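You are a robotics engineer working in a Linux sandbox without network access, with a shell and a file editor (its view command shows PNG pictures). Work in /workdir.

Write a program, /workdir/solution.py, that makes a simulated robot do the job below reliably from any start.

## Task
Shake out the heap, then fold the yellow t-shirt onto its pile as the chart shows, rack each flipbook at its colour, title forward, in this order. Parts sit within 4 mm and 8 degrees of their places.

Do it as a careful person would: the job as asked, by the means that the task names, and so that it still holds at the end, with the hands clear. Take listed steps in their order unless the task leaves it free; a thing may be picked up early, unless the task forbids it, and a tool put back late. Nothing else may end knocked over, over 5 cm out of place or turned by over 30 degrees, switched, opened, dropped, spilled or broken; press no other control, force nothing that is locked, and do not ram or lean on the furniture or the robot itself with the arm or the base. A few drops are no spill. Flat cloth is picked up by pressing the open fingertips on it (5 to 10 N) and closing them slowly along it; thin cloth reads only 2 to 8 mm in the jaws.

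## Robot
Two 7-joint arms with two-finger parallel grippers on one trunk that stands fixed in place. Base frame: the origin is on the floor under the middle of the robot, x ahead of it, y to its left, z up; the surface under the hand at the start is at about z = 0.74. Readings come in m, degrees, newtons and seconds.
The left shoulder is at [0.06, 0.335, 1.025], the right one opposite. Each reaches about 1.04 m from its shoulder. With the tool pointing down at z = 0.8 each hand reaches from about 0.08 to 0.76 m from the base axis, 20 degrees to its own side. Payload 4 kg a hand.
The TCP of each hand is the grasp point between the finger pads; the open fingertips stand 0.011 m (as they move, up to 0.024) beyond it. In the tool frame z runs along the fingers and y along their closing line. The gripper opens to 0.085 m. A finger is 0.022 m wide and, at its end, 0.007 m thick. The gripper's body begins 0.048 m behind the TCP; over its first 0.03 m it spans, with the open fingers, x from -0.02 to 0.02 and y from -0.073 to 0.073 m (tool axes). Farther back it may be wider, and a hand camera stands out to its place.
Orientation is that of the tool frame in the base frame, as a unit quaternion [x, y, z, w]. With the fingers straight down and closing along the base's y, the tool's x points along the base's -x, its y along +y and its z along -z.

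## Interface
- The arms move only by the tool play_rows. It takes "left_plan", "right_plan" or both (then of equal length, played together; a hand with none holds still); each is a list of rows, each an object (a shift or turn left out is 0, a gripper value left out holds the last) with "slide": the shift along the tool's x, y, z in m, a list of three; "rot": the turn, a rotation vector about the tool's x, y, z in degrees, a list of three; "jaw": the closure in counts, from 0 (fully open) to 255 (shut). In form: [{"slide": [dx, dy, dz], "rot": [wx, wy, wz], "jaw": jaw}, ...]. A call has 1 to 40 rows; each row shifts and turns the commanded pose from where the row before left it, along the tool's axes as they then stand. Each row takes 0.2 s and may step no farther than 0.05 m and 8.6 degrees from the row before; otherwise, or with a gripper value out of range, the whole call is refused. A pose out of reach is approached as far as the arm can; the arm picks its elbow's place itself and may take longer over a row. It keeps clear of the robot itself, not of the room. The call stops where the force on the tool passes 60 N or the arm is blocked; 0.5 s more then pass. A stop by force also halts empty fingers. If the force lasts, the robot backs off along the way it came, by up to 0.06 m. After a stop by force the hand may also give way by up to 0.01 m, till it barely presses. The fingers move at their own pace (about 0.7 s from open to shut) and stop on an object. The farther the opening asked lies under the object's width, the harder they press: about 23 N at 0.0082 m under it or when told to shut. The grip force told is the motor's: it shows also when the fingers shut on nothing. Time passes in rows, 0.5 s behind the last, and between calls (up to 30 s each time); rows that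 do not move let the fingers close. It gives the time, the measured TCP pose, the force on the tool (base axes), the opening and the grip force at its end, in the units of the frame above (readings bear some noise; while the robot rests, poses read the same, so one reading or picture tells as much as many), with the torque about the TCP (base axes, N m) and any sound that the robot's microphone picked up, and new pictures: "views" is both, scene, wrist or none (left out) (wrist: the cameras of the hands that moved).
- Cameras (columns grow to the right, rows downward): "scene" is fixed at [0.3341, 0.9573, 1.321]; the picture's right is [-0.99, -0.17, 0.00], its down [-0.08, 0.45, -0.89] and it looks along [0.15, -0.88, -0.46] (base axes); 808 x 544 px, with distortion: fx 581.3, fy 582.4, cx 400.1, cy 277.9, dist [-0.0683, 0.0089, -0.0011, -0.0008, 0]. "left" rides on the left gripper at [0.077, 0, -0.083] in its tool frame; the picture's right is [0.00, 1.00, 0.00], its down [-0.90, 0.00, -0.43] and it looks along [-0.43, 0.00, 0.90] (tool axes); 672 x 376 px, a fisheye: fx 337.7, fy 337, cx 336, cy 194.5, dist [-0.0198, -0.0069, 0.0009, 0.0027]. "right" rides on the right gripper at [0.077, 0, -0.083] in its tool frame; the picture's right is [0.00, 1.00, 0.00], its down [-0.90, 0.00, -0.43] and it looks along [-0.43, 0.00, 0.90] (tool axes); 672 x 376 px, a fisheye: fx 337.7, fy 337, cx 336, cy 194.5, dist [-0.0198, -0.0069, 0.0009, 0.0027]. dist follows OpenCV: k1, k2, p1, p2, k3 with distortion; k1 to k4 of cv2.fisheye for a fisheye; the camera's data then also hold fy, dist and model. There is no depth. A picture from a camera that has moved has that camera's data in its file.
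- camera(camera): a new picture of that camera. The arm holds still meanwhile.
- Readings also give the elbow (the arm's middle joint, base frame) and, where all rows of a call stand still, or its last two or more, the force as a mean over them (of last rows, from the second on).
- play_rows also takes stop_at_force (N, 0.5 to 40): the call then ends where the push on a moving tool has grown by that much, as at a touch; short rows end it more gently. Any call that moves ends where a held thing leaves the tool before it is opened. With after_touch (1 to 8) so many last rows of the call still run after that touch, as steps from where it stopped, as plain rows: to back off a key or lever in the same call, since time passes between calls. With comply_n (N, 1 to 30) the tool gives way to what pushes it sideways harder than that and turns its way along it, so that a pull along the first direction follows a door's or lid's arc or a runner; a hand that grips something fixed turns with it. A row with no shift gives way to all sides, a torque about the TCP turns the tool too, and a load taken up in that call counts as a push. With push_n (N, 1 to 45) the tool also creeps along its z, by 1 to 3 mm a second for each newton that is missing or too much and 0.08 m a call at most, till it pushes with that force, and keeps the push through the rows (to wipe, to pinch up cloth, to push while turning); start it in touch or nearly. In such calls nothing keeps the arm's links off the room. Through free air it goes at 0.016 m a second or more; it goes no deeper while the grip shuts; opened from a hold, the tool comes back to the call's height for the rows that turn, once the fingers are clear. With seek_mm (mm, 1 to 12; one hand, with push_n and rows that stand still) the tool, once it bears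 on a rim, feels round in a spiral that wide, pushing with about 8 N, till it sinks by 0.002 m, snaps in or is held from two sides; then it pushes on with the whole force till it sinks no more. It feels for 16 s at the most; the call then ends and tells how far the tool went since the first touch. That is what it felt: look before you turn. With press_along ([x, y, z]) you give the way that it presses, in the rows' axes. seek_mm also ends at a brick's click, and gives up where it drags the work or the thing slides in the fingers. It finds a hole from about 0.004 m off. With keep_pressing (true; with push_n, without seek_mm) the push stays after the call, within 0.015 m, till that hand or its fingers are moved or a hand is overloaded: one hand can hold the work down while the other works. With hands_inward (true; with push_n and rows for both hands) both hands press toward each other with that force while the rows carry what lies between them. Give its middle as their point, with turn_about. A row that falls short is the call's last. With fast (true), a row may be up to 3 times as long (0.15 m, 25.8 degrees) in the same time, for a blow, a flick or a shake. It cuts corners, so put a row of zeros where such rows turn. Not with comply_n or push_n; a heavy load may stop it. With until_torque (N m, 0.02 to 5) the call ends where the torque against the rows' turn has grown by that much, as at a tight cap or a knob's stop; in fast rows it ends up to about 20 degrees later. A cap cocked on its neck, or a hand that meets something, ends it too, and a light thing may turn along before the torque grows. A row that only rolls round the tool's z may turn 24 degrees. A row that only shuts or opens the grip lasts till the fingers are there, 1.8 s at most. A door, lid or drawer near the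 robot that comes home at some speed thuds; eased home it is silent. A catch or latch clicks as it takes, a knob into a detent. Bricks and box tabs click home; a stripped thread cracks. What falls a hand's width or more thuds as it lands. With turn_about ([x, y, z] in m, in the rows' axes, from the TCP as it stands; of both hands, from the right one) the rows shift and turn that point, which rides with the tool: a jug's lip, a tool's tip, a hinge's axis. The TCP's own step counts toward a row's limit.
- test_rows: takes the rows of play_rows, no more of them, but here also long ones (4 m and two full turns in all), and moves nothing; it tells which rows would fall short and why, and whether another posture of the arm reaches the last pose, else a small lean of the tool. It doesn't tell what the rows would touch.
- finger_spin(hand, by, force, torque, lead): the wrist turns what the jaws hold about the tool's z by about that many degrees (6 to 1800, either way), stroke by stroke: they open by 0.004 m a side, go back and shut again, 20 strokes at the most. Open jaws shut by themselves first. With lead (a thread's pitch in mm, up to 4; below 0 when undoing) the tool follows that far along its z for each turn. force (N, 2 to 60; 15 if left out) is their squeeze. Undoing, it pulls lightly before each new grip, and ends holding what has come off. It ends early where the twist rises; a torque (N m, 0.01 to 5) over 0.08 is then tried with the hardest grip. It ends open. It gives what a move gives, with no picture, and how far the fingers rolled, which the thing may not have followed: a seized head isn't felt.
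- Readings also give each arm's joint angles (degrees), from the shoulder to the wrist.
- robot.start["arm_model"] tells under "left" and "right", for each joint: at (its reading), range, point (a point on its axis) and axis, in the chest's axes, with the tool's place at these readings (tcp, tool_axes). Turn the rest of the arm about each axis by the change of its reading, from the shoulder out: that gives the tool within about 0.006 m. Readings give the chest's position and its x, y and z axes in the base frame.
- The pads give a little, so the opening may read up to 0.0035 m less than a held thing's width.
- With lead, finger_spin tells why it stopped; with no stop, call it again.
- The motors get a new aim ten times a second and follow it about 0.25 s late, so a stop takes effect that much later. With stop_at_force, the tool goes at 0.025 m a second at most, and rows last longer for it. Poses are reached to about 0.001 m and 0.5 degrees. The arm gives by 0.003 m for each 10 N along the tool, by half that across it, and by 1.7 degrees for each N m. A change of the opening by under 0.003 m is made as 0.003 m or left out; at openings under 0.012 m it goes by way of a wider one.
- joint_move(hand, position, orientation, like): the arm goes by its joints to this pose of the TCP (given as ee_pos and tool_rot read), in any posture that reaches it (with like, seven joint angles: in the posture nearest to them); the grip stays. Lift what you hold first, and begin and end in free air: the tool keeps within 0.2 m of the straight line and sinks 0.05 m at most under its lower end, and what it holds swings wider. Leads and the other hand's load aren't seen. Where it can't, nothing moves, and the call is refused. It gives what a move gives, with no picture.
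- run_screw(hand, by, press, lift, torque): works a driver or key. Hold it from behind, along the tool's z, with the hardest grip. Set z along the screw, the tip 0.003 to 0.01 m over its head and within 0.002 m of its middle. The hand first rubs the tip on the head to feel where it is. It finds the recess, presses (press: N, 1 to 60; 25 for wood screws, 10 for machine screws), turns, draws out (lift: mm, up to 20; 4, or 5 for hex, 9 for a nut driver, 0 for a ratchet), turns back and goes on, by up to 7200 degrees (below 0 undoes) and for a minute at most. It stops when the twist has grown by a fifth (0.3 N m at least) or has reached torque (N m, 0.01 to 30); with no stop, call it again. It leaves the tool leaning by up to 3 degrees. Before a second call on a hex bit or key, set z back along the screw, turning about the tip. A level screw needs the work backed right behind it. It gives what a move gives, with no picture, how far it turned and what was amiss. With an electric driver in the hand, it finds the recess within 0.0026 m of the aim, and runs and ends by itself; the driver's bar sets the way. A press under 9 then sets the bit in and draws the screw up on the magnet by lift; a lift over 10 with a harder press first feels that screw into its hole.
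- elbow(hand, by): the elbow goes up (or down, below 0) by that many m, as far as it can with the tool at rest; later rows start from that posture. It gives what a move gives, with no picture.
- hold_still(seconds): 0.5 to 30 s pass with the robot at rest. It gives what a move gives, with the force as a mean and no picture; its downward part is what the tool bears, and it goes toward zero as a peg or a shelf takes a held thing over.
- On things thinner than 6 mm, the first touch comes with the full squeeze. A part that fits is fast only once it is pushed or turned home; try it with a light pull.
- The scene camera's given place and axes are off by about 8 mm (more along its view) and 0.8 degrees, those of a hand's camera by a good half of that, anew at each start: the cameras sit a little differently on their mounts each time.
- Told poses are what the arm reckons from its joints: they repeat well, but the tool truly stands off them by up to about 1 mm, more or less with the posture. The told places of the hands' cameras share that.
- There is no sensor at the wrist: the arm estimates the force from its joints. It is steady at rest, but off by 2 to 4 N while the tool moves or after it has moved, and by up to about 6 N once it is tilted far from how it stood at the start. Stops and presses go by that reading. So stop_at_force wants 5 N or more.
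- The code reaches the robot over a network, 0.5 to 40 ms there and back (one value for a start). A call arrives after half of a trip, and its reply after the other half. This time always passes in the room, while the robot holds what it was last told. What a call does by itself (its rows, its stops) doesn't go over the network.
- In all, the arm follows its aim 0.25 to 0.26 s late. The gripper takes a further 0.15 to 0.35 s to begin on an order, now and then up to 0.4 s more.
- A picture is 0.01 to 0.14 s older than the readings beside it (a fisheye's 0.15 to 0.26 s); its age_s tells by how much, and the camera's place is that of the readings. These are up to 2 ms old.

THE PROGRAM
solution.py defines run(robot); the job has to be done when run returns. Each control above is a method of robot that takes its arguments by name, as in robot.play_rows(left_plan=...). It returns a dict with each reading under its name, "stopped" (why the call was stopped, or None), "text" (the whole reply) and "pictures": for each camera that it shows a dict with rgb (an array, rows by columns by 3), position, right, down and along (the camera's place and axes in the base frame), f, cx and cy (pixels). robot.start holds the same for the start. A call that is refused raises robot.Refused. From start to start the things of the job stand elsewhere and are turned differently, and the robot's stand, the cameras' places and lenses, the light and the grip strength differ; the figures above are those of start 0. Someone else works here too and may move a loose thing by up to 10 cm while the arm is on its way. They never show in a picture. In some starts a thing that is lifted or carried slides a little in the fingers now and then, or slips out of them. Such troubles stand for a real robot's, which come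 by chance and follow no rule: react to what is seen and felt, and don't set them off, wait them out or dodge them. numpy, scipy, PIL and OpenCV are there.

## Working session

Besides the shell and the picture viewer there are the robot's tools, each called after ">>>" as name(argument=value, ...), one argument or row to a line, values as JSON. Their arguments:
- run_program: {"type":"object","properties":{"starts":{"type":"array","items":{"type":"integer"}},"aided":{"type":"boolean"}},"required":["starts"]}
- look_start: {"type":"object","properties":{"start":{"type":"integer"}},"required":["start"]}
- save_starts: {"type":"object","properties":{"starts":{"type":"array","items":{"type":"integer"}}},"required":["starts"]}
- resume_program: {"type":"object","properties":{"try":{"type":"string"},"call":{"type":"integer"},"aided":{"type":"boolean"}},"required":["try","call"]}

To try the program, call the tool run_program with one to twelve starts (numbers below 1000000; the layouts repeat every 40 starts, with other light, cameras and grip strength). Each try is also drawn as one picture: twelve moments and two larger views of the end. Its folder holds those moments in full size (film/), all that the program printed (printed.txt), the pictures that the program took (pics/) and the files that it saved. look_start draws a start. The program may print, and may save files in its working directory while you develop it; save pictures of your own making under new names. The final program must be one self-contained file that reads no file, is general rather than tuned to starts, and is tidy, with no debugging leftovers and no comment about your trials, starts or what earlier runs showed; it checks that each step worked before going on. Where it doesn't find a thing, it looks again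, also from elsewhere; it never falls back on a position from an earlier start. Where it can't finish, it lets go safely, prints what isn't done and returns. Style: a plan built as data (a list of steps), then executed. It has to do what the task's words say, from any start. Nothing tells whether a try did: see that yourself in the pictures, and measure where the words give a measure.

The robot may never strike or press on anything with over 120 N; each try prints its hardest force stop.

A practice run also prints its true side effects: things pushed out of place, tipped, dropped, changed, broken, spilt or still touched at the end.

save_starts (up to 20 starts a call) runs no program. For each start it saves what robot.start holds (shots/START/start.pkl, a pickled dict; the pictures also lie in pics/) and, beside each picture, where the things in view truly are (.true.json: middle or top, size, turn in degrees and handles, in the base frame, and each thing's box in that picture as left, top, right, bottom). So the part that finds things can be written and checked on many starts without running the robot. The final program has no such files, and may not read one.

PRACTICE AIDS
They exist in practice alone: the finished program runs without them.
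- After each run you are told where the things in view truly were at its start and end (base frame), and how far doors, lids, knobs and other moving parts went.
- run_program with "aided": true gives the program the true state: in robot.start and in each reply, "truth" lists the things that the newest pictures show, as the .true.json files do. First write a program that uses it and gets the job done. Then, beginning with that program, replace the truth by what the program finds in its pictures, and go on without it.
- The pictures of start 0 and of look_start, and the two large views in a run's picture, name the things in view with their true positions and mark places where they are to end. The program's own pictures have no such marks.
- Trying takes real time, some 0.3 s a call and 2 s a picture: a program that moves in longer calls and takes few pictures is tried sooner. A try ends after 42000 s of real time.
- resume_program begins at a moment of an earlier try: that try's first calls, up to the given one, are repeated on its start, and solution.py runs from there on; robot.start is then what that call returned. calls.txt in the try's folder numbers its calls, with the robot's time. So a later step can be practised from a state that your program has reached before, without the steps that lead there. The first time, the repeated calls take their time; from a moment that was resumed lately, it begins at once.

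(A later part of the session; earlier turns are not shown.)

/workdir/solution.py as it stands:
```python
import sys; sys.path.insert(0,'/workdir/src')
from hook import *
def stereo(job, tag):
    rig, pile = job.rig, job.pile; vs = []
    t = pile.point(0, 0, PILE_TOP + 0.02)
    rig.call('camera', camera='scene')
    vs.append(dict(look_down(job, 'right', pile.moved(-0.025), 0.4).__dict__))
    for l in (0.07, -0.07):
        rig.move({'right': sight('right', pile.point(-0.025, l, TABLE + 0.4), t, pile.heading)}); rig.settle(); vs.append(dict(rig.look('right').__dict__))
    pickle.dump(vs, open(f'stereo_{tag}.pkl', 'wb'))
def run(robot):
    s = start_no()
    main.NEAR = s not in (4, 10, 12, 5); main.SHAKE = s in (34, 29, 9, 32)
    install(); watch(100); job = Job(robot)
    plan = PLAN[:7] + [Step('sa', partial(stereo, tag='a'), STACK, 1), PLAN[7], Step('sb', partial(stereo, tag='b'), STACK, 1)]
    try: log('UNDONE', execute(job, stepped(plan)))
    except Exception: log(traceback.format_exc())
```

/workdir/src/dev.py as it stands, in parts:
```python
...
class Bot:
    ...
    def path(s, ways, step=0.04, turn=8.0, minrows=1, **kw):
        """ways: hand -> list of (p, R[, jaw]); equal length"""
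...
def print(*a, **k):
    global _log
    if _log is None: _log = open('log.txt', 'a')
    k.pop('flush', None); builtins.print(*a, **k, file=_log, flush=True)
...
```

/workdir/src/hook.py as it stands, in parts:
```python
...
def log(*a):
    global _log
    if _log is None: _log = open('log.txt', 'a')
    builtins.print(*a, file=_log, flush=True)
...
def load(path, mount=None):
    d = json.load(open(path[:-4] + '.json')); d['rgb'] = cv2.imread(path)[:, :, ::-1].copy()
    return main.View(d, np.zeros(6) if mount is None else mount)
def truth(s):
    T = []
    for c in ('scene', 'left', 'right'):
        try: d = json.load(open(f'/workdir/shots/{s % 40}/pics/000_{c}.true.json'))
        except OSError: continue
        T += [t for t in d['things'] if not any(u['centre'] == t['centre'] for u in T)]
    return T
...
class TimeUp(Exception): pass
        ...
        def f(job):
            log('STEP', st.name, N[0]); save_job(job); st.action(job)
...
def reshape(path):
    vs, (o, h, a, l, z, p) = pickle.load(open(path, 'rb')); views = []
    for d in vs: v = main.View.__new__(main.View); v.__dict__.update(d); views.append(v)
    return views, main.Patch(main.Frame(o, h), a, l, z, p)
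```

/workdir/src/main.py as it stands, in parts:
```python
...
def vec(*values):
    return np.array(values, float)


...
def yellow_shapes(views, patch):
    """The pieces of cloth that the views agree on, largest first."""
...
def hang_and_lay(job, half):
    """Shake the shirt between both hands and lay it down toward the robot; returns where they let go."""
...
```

View /workdir/runs/021_start37/film.png

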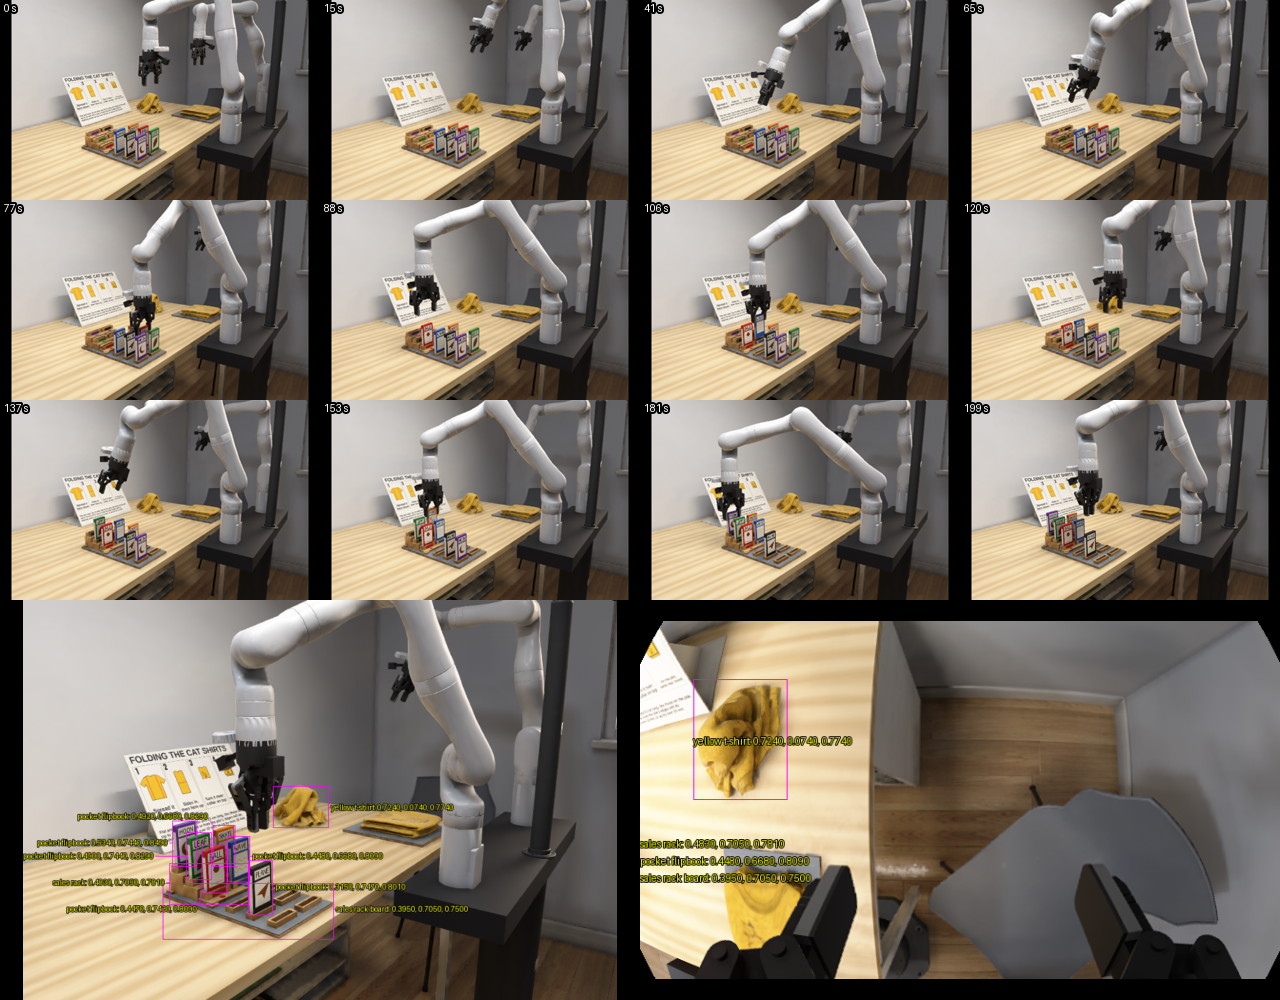

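```bash
cd /workdir; cat > tmp/t16.py <<'E'
import sys; sys.path.insert(0,'/workdir/src')
from hook import *
import glob,re
main.print=lambda *a:None
for d in sorted(glob.glob('runs/02[345]_*')):
    L=open(d+'/log.txt').read(); out=[]
    for m in re.finditer(r"play_rows  follow<carry<hang_and_lay[^\n]*\n\s+l \[(.*?)\] F (\[.*?\]) op (\S+)[^\n]*\n\s+r \[(.*?)\] F (\[.*?\]) op (\S+)",L):
        a,b=(vec(*map(float,m.group(i).split())) for i in (1,4))
        if a[2]>1.0: out.append('%.3f(%.0f,%.0f|%.1f,%.1f)'%(np.linalg.norm(a-b),eval(m.group(2))[1],eval(m.group(5))[1],1000*float(m.group(3)),1000*float(m.group(6))))
    print(d[5:],' '.join(out))
E
python3 tmp/t16.py
cat > tmp/t17.py <<'E'
import sys; sys.path.insert(0,'/workdir/src')
from hook import *
import glob,re
main.print=lambda *a:None
def tips(shape, frame):
    local=frame.local(shape.outline); out=[]
    for side in (1,-1):
        part=local[np.abs(side*local[:,1]-0.053)<0.03]
        out.append(part[part[:,0]<part[:,0].min()+0.003].mean(0))
    return np.array(out)
for d in sorted(glob.glob('runs/02[345]_*')):
    L=open(d+'/log.txt').read()
    if 'STEP fold the left' not in L: continue
    n0=int(re.search(r'STEP fold the left side in (\d+)',L).group(1)); job=pickle.load(open(d+'/job%03d.pkl'%n0,'rb')); f=job['shirt']; out=[]
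    for v in sorted(glob.glob(d+'/v*.pkl')):
        n=int(v[-7:-4])
        m=re.search(r"\n%d camera \w+ ([^\n]*)\n\s+TRUTH (\{.*\})"%n,L)
        if n<=n0 or not m or not re.search('fold_side|fold_hem|stack_shirt',m.group(1)) or 'pile' in m.group(1): continue
        sh=yellow_shapes(*reshape(v))[0]; t=tips(sh,f); neck=f.local(vec(*eval(m.group(2))['neck']))
        out.append('%d:%+.0f/%.0f'%(n,1000*(t[:,1].mean()-neck[1]),1000*(t[0,1]-t[1,1])))
    print(d[5:],' '.join(out))
E
python3 tmp/t17.py
```

```text
023_start1 0.417(1,1|3.2,2.0)
023_start13 0.426(-3,1|4.0,2.3)
023_start2 0.404(0,-2|4.0,3.2)
023_start28 0.419(-1,2|3.5,2.6)
023_start31 0.414(-2,1|3.1,2.3)
023_start39 
023_start6 0.424(-2,0|3.2,3.2)
023_start7 0.408(-1,-0|3.3,2.6)
024_start0 0.420(-1,1|4.0,2.8)
024_start13 0.427(-4,1|3.6,2.3)
024_start19 0.411(-2,1|4.3,3.1) 0.387(-2,-1|5.3,2.9) 0.314(-2,0|7.9,3.6) 0.429(1,-0|3.6,3.1) 0.356(-0,-1|4.8,3.6)
024_start2 0.408(-0,-2|4.0,3.2) 0.409(0,-2|2.9,4.0) 0.418(0,0|3.2,4.0) 0.359(-1,-0|4.0,7.9) 0.366(0,0|3.6,4.9)
024_start22 0.416(-0,0|2.8,2.8)
024_start24 0.421(1,1|0.8,1.9)
024_start28 0.425(-2,1|3.5,2.9)
024_start3 0.405(-1,2|4.0,3.2)
024_start31 0.419(-3,-0|4.4,2.3) 0.439(-3,-0|2.9,2.1) 0.267(-4,0|2.9,2.9) 0.389(-2,0|3.9,3.6)
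024_start37 0.420(0,0|2.3,2.3) 0.403(-1,-0|4.8,6.3) 0.411(-0,-2|3.2,4.0) 0.372(-1,2|3.6,5.3) 0.346(1,-1|3.2,4.0) 0.328(-1,-1|4.0,6.1)
024_start39 0.426(0,3|4.0,2.4)
024_start7 0.421(-1,1|5.3,2.6)
025_start10 0.408(1,0|3.2,4.0)
025_start12 0.419(-1,1|3.2,3.6)
025_start15 0.423(-1,-0|3.9,2.4) 0.436(-2,2|5.7,3.3) 0.399(0,1|3.6,3.3) 0.368(-1,2|3.6,6.9) 0.384(-0,2|3.6,5.1)
025_start21 0.406(-1,-1|3.5,3.2) 0.412(0,-1|3.5,2.7) 0.380(-0,-2|1.9,1.1) 0.449(-3,1|3.2,4.1)
025_start26 0.425(-1,2|4.3,1.9) 0.353(-1,2|4.0,4.3) 0.248(-2,3|3.2,4.3)
025_start29 0.402(-2,0|2.7,3.7) 0.398(0,-1|4.8,3.1) 0.390(-1,-1|4.8,6.8)
025_start32 0.413(0,-0|4.3,3.2) 0.423(-1,-0|3.6,3.2) 0.252(-1,-1|3.6,3.6)
025_start33 0.418(-1,-1|4.3,3.5) 0.400(-3,-2|4.1,3.2) 0.374(-2,-1|2.3,2.3) 0.367(-2,-1|3.5,3.5)
025_start34 0.401(-1,0|3.2,3.2) 0.375(0,0|2.4,3.6) 0.370(-2,1|4.8,5.6) 0.257(-0,2|4.0,3.2)
025_start4 0.414(0,0|3.5,3.2)
025_start5 0.407(-2,1|3.2,4.0) 0.356(-0,1|4.3,2.3) 0.353(-1,3|3.2,4.0) 0.346(-0,0|4.0,4.3)
025_start9 0.406(-1,2|3.8,3.5) 0.395(-1,2|3.5,3.2) 0.386(-1,2|4.9,3.5) 0.415(-2,1|3.2,3.8)
023_start1 117:-0/96 129:+0/97 143:+0/97 157:+0/97 160:+0/97 178:+1/97
023_start13 119:+0/100 133:+0/100 145:+1/100 157:+1/100 160:+1/100 174:+0/97
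023_start2 119:+2/99 133:+2/99 145:+2/97 157:+1/98 160:+1/99 174:+0/97
023_start28 117:-3/94 129:-3/94 143:-1/95 157:-2/95 160:-2/95 174:-3/91
023_start31 119:+1/102 133:+2/101 145:+2/101 157:+1/100 160:+1/100 174:+0/98
023_start6 118:-0/100 132:-0/102 144:-1/99 156:+0/101 159:-0/102 173:+1/97
023_start7 119:-2/97 133:-1/98 145:-0/98 157:-1/98 160:-1/98 174:-0/95
024_start0 109:+2/96 123:+2/101 126:+2/101 140:+2/99 143:+2/99 157:-0/99
024_start13 109:+2/98 123:-0/99 126:-0/99 140:-0/101 143:-0/101 157:+1/98
024_start19 109:-1/102 123:-1/103 126:-1/103 140:-1/103 143:-1/103
024_start22 109:-1/101 123:-0/104 126:-0/104 140:-1/103 143:-0/104 157:-0/102
024_start24 113:-1/101 127:-2/102 130:-2/102 144:-1/101 147:-1/101 161:-1/98
024_start28 109:-2/102 123:-2/104 126:-2/104 140:-2/102 143:-2/102 157:-2/101
024_start3 109:+2/100 123:+1/100 126:+1/101 140:-1/100 143:-1/101 157:+0/99
024_start31 109:+1/98 123:+0/99 126:+1/101 140:+0/97 143:+0/97 157:-0/96
024_start39 109:-0/99 123:-0/101 126:-0/101 140:+0/102 143:+0/102 157:+0/99
024_start7 109:+0/97 123:-2/101 126:-2/101 140:-1/100 143:-1/100 157:+0/98
025_start10 112:+1/99 126:+1/101 129:+0/102 143:+1/102 146:+1/102 160:+0/100
025_start12 112:+3/102 126:+3/101 129:+2/102 143:+3/101 146:+3/101 160:-7/83
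025_start29 185:-1/90 199:+2/98 202:+1/96 216:+1/100 219:+1/101
025_start4 112:-0/101 126:-1/102 129:-1/102 143:-1/102 146:-1/102 160:-1/100
025_start5 113:-3/97 127:-2/98
```

```bash
cd /workdir; python3 - <<'E'
import sys; sys.path.insert(0,'/workdir/src')
from hook import *
for t in truth(0):
    if 'flip' not in t['name']: print(t)
E
grep TRUTH runs/025_start4/log.txt | tail -2 | cut -c1-700; grep TRUTH runs/025_start10/log.txt | tail -1| cut -c1-700;  grep TRUTH runs/025_start12/log.txt | tail -1| cut -c1-700; grep -A3 "pat_shirt" runs/025_start4/log.txt | cut -c1-200; grep -E "STEP|^[0-9]+ " runs/025_start4/log.txt | awk '/STEP/{print $0, last} {for(i=1;i<=NF;i++) if($i=="t") last=$(i+1)}'; ls tmp | head -80
```

```text
{'name': 'yellow t-shirt', 'centre': [0.77, -0.256, 0.774], 'corners': [[0.666, -0.247, 0.742], [0.86, -0.347, 0.745], [0.879, -0.26, 0.753], [0.764, -0.146, 0.749]], 'top_z': 0.86, 'own_corners': [[0.838, -0.246, 0.742], [0.783, -0.253, 0.741], [0.729, -0.167, 0.741], [0.841, -0.328, 0.745]], 'lies_open': 0.21, 'neck': [0.679, -0.264, 0.742], 'box': [257, 206, 339, 274]}
{'name': 'sales rack board', 'centre': [0.495, 0.405, 0.75], 'size': [0.18, 0.33, 0.021], 'yaw': -90.0, 'tilt': 0, 'foot_top_z': [0.74, 0.761], 'box': [200, 417, 474, 541]}
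{'name': 'sales rack', 'centre': [0.583, 0.405, 0.781], 'size': [0.152, 0.132, 0.064], 'yaw': -90.0, 'tilt': 0, 'foot_top_z': [0.749, 0.813], 'box': [207, 382, 344, 504]}
{'name': 'folded yellow t-shirt', 'centre': [0.511, -0.302, 0.78], 'size': [0.189, 0.229, 0.021], 'yaw': -92.0, 'tilt': 0, 'foot_top_z': [0.77, 0.791], 'box': [363, 222, 459, 259]}
{'name': 'folded yellow t-shirt', 'centre': [0.521, -0.301, 0.759], 'size': [0.189, 0.229, 0.021], 'yaw': -94.0, 'tilt': 0, 'foot_top_z': [0.747, 0.771], 'box': [362, 237, 456, 269]}
{'name': 'shirt pile board', 'centre': [0.516, -0.298, 0.744], 'size': [0.23, 0.28, 0.009], 'yaw': -93.0, 'tilt': 0, 'foot_top_z': [0.74, 0.749], 'box': [337, 230, 471, 282]}
       TRUTH {'centre': [0.419, -0.512, 0.806], 'corners': [[0.317, -0.587, 0.81], [0.519, -0.62, 0.793], [0.532, -0.432, 0.798], [0.33, -0.431, 0.804]], 'top_z': 0.828, 'own_corners': [[0.492, -0.469, 0.805], [0.494, -0.54, 0.795], [0.471, -0.558, 0.809], [0.455, -0.493, 0.803]], 'lies_open': 0.28, 'neck': [0.532, -0.53, 0.792]}
       TRUTH {'centre': [0.419, -0.512, 0.806], 'corners': [[0.317, -0.587, 0.81], [0.519, -0.62, 0.793], [0.532, -0.432, 0.798], [0.33, -0.431, 0.804]], 'top_z': 0.828, 'own_corners': [[0.492, -0.469, 0.805], [0.494, -0.54, 0.795], [0.471, -0.558, 0.809], [0.455, -0.493, 0.803]], 'lies_open': 0.28, 'neck': [0.532, -0.53, 0.792]}
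       TRUTH {'centre': [0.486, -0.458, 0.807], 'corners': [[0.383, -0.386, 0.806], [0.395, -0.545, 0.815], [0.602, -0.542, 0.799], [0.6, -0.379, 0.798]], 'top_z': 0.83, 'own_corners': [[0.561, -0.428, 0.81], [0.574, -0.488, 0.795], [0.516, -0.48, 0.807], [0.525, -0.391, 0.815]], 'lies_open': 0.26, 'neck': [0.597, -0.455, 0.792]}
       TRUTH {'centre': [0.397, -0.325, 0.806], 'corners': [[0.299, -0.258, 0.812], [0.314, -0.408, 0.814], [0.516, -0.39, 0.797], [0.494, -0.215, 0.793]], 'top_z': 0.826, 'own_corners': [[0.49, -0.289, 0.796], [0.459, -0.346, 0.801], [0.45, -0.366, 0.801], [0.433, -0.296, 0.807]], 'lies_open': 0.26, 'neck': [0.504, -0.284, 0.792]}
186 joint_move  travel<pat_shirt<execute<run t 344.8 real 9  
       r [ 0.3384 -0.5134  0.9591] F [-1.4, -0.2, 0.4] op 0.0851 0.1 q [-30, 9, 4, 114, -1, 57, 35]
187 play_rows  follow<pat_shirt<execute<run t 349.4 real 114  
       r [ 0.4321 -0.5142  0.9591] F [-0.1, -1.0, -0.3] op 0.0851 0.1 q [-26, 19, 1, 100, -1, 61, 27]
STEP sb 187
188 camera scene stereo<execute<run t 349.4 real 2  
STEP find the rack 0 
STEP find the pile 22 54.8
STEP shake the shirt out and spread it face down 46 99.4
STEP fold the left side in 109 199.3
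STEP fold the right side in 126 224.0
STEP fold the hem up 143 255.0
STEP turn the shirt over onto its pile 156 278.5
STEP sa 175 334.0
STEP pat the shirt flat 185 341.1
STEP sb 187 349.4
a.png
c.png
heapv.py
m.png
m0.png
m1.png
m2.png
m3.png
mont.py
o1.py
o2.py
o3.py
o4.py
o5.py
parts_023
parts_024
sd.py
t1.py
t10.py
t11.py
t12.py
t13.py
t14.py
t15.py
t16.py
t17.py
t2.py
t3.py
t4.py
t5.py
t6.py
t6b.py
t7.py
t8.py
t9.py
tab.py
```

```bash
cd /workdir; cat tmp/t13.py; python3 tmp/t13.py
```

```text
import sys; sys.path.insert(0,'/workdir/src')
from hook import *
R=[]
piles={20:(0.62,-0.51),31:(0.585,-0.5),19:(0.55,-0.52)}
for s in range(40):
    T={t['name']:t for t in truth(s)}; k=vec(*T['sales rack board']['centre'])
    pile=Frame(vec(*T['shirt pile board']['centre']),T['shirt pile board']['yaw']+90) if 'shirt pile board' in T else Frame(vec(*piles.get(s,k[:2]+vec(0,-0.72))))
    d=[np.linalg.norm(pile.point(a,0.065,PILE_TOP+z)-SHOULDER['left']) for a,z in ((0.137,0.21),(-0.095,0.014))]
    R.append((round(d[0],3),round(d[1],3),s,'shirt pile board' in T,k[:2].round(3).tolist(),pile.origin[:2].round(3).tolist(),pile.heading,round(k[1]-pile.origin[1],3)))
for r in sorted(R,reverse=True): print(*r)
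1.149 1.035 18 True [0.495, 0.005] [0.489, -0.697] -11.0 0.702
1.046 0.934 20 False [0.595, 0.205] [0.62, -0.51] 0.0 0.715
1.016 0.909 31 False [0.595, 0.255] [0.585, -0.5] 0.0 0.755
1.009 0.91 19 False [0.545, 0.205] [0.55, -0.52] 0.0 0.725
0.985 0.911 34 False [0.445, 0.155] [0.445, -0.565] 0.0 0.72
0.96 0.843 15 False [0.595, 0.305] [0.595, -0.415] 0.0 0.72
0.943 0.865 4 False [0.445, 0.205] [0.445, -0.515] 0.0 0.72
0.94 0.886 29 True [0.495, 0.205] [0.477, -0.515] 8.0 0.72
0.94 0.87 33 True [0.445, 0.155] [0.446, -0.517] 2.0 0.672
0.923 0.857 2 True [0.395, 0.205] [0.365, -0.534] -2.0 0.739
0.921 0.837 10 True [0.495, 0.305] [0.502, -0.456] 3.0 0.761
0.916 0.85 25 False [0.395, 0.205] [0.395, -0.515] 0.0 0.72
0.916 0.85 9 False [0.395, 0.205] [0.395, -0.515] 0.0 0.72
0.916 0.773 1 True [0.595, 0.355] [0.575, -0.346] -8.0 0.701
0.908 0.829 3 True [0.495, 0.305] [0.466, -0.464] 2.0 0.769
0.905 0.798 26 True [0.545, 0.355] [0.563, -0.377] 2.0 0.732
0.902 0.82 30 False [0.445, 0.255] [0.445, -0.465] 0.0 0.72
0.902 0.82 11 False [0.445, 0.255] [0.445, -0.465] 0.0 0.72
0.902 0.82 8 False [0.445, 0.255] [0.445, -0.465] 0.0 0.72
0.893 0.796 38 False [0.495, 0.305] [0.495, -0.415] 0.0 0.72
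0.893 0.796 36 False [0.495, 0.305] [0.495, -0.415] 0.0 0.72
0.893 0.796 23 False [0.495, 0.305] [0.495, -0.415] 0.0 0.72
0.893 0.796 16 False [0.495, 0.305] [0.495, -0.415] 0.0 0.72
0.893 0.796 13 False [0.495, 0.305] [0.495, -0.415] 0.0 0.72
0.889 0.791 17 True [0.495, 0.305] [0.511, -0.4] 1.0 0.705
0.885 0.785 5 True [0.545, 0.355] [0.529, -0.382] 2.0 0.737
0.867 0.746 14 True [0.545, 0.355] [0.528, -0.34] -3.0 0.695
0.856 0.791 21 True [0.395, 0.205] [0.375, -0.457] 0.0 0.662
0.856 0.722 28 True [0.545, 0.355] [0.556, -0.292] -4.0 0.647
0.854 0.737 35 False [0.545, 0.405] [0.545, -0.315] 0.0 0.72
0.848 0.779 7 True [0.445, 0.255] [0.423, -0.424] 3.0 0.679
0.844 0.791 27 True [0.495, 0.305] [0.478, -0.403] 11.0 0.708
0.829 0.706 0 True [0.495, 0.405] [0.516, -0.298] -3.0 0.703
0.791 0.747 32 True [0.445, 0.355] [0.444, -0.366] 12.0 0.721
0.79 0.729 6 True [0.445, 0.355] [0.442, -0.353] 8.0 0.708
0.778 0.711 22 True [0.495, 0.355] [0.488, -0.305] 11.0 0.66
0.757 0.688 12 True [0.445, 0.355] [0.416, -0.321] 5.0 0.676
0.671 0.607 39 True [0.395, 0.405] [0.37, -0.247] 5.0 0.652
0.562 0.455 24 True [0.395, 0.605] [0.361, -0.073] -2.0 0.678
0.527 0.405 37 True [0.395, 0.705] [0.376, 0.01] -2.0 0.695
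```

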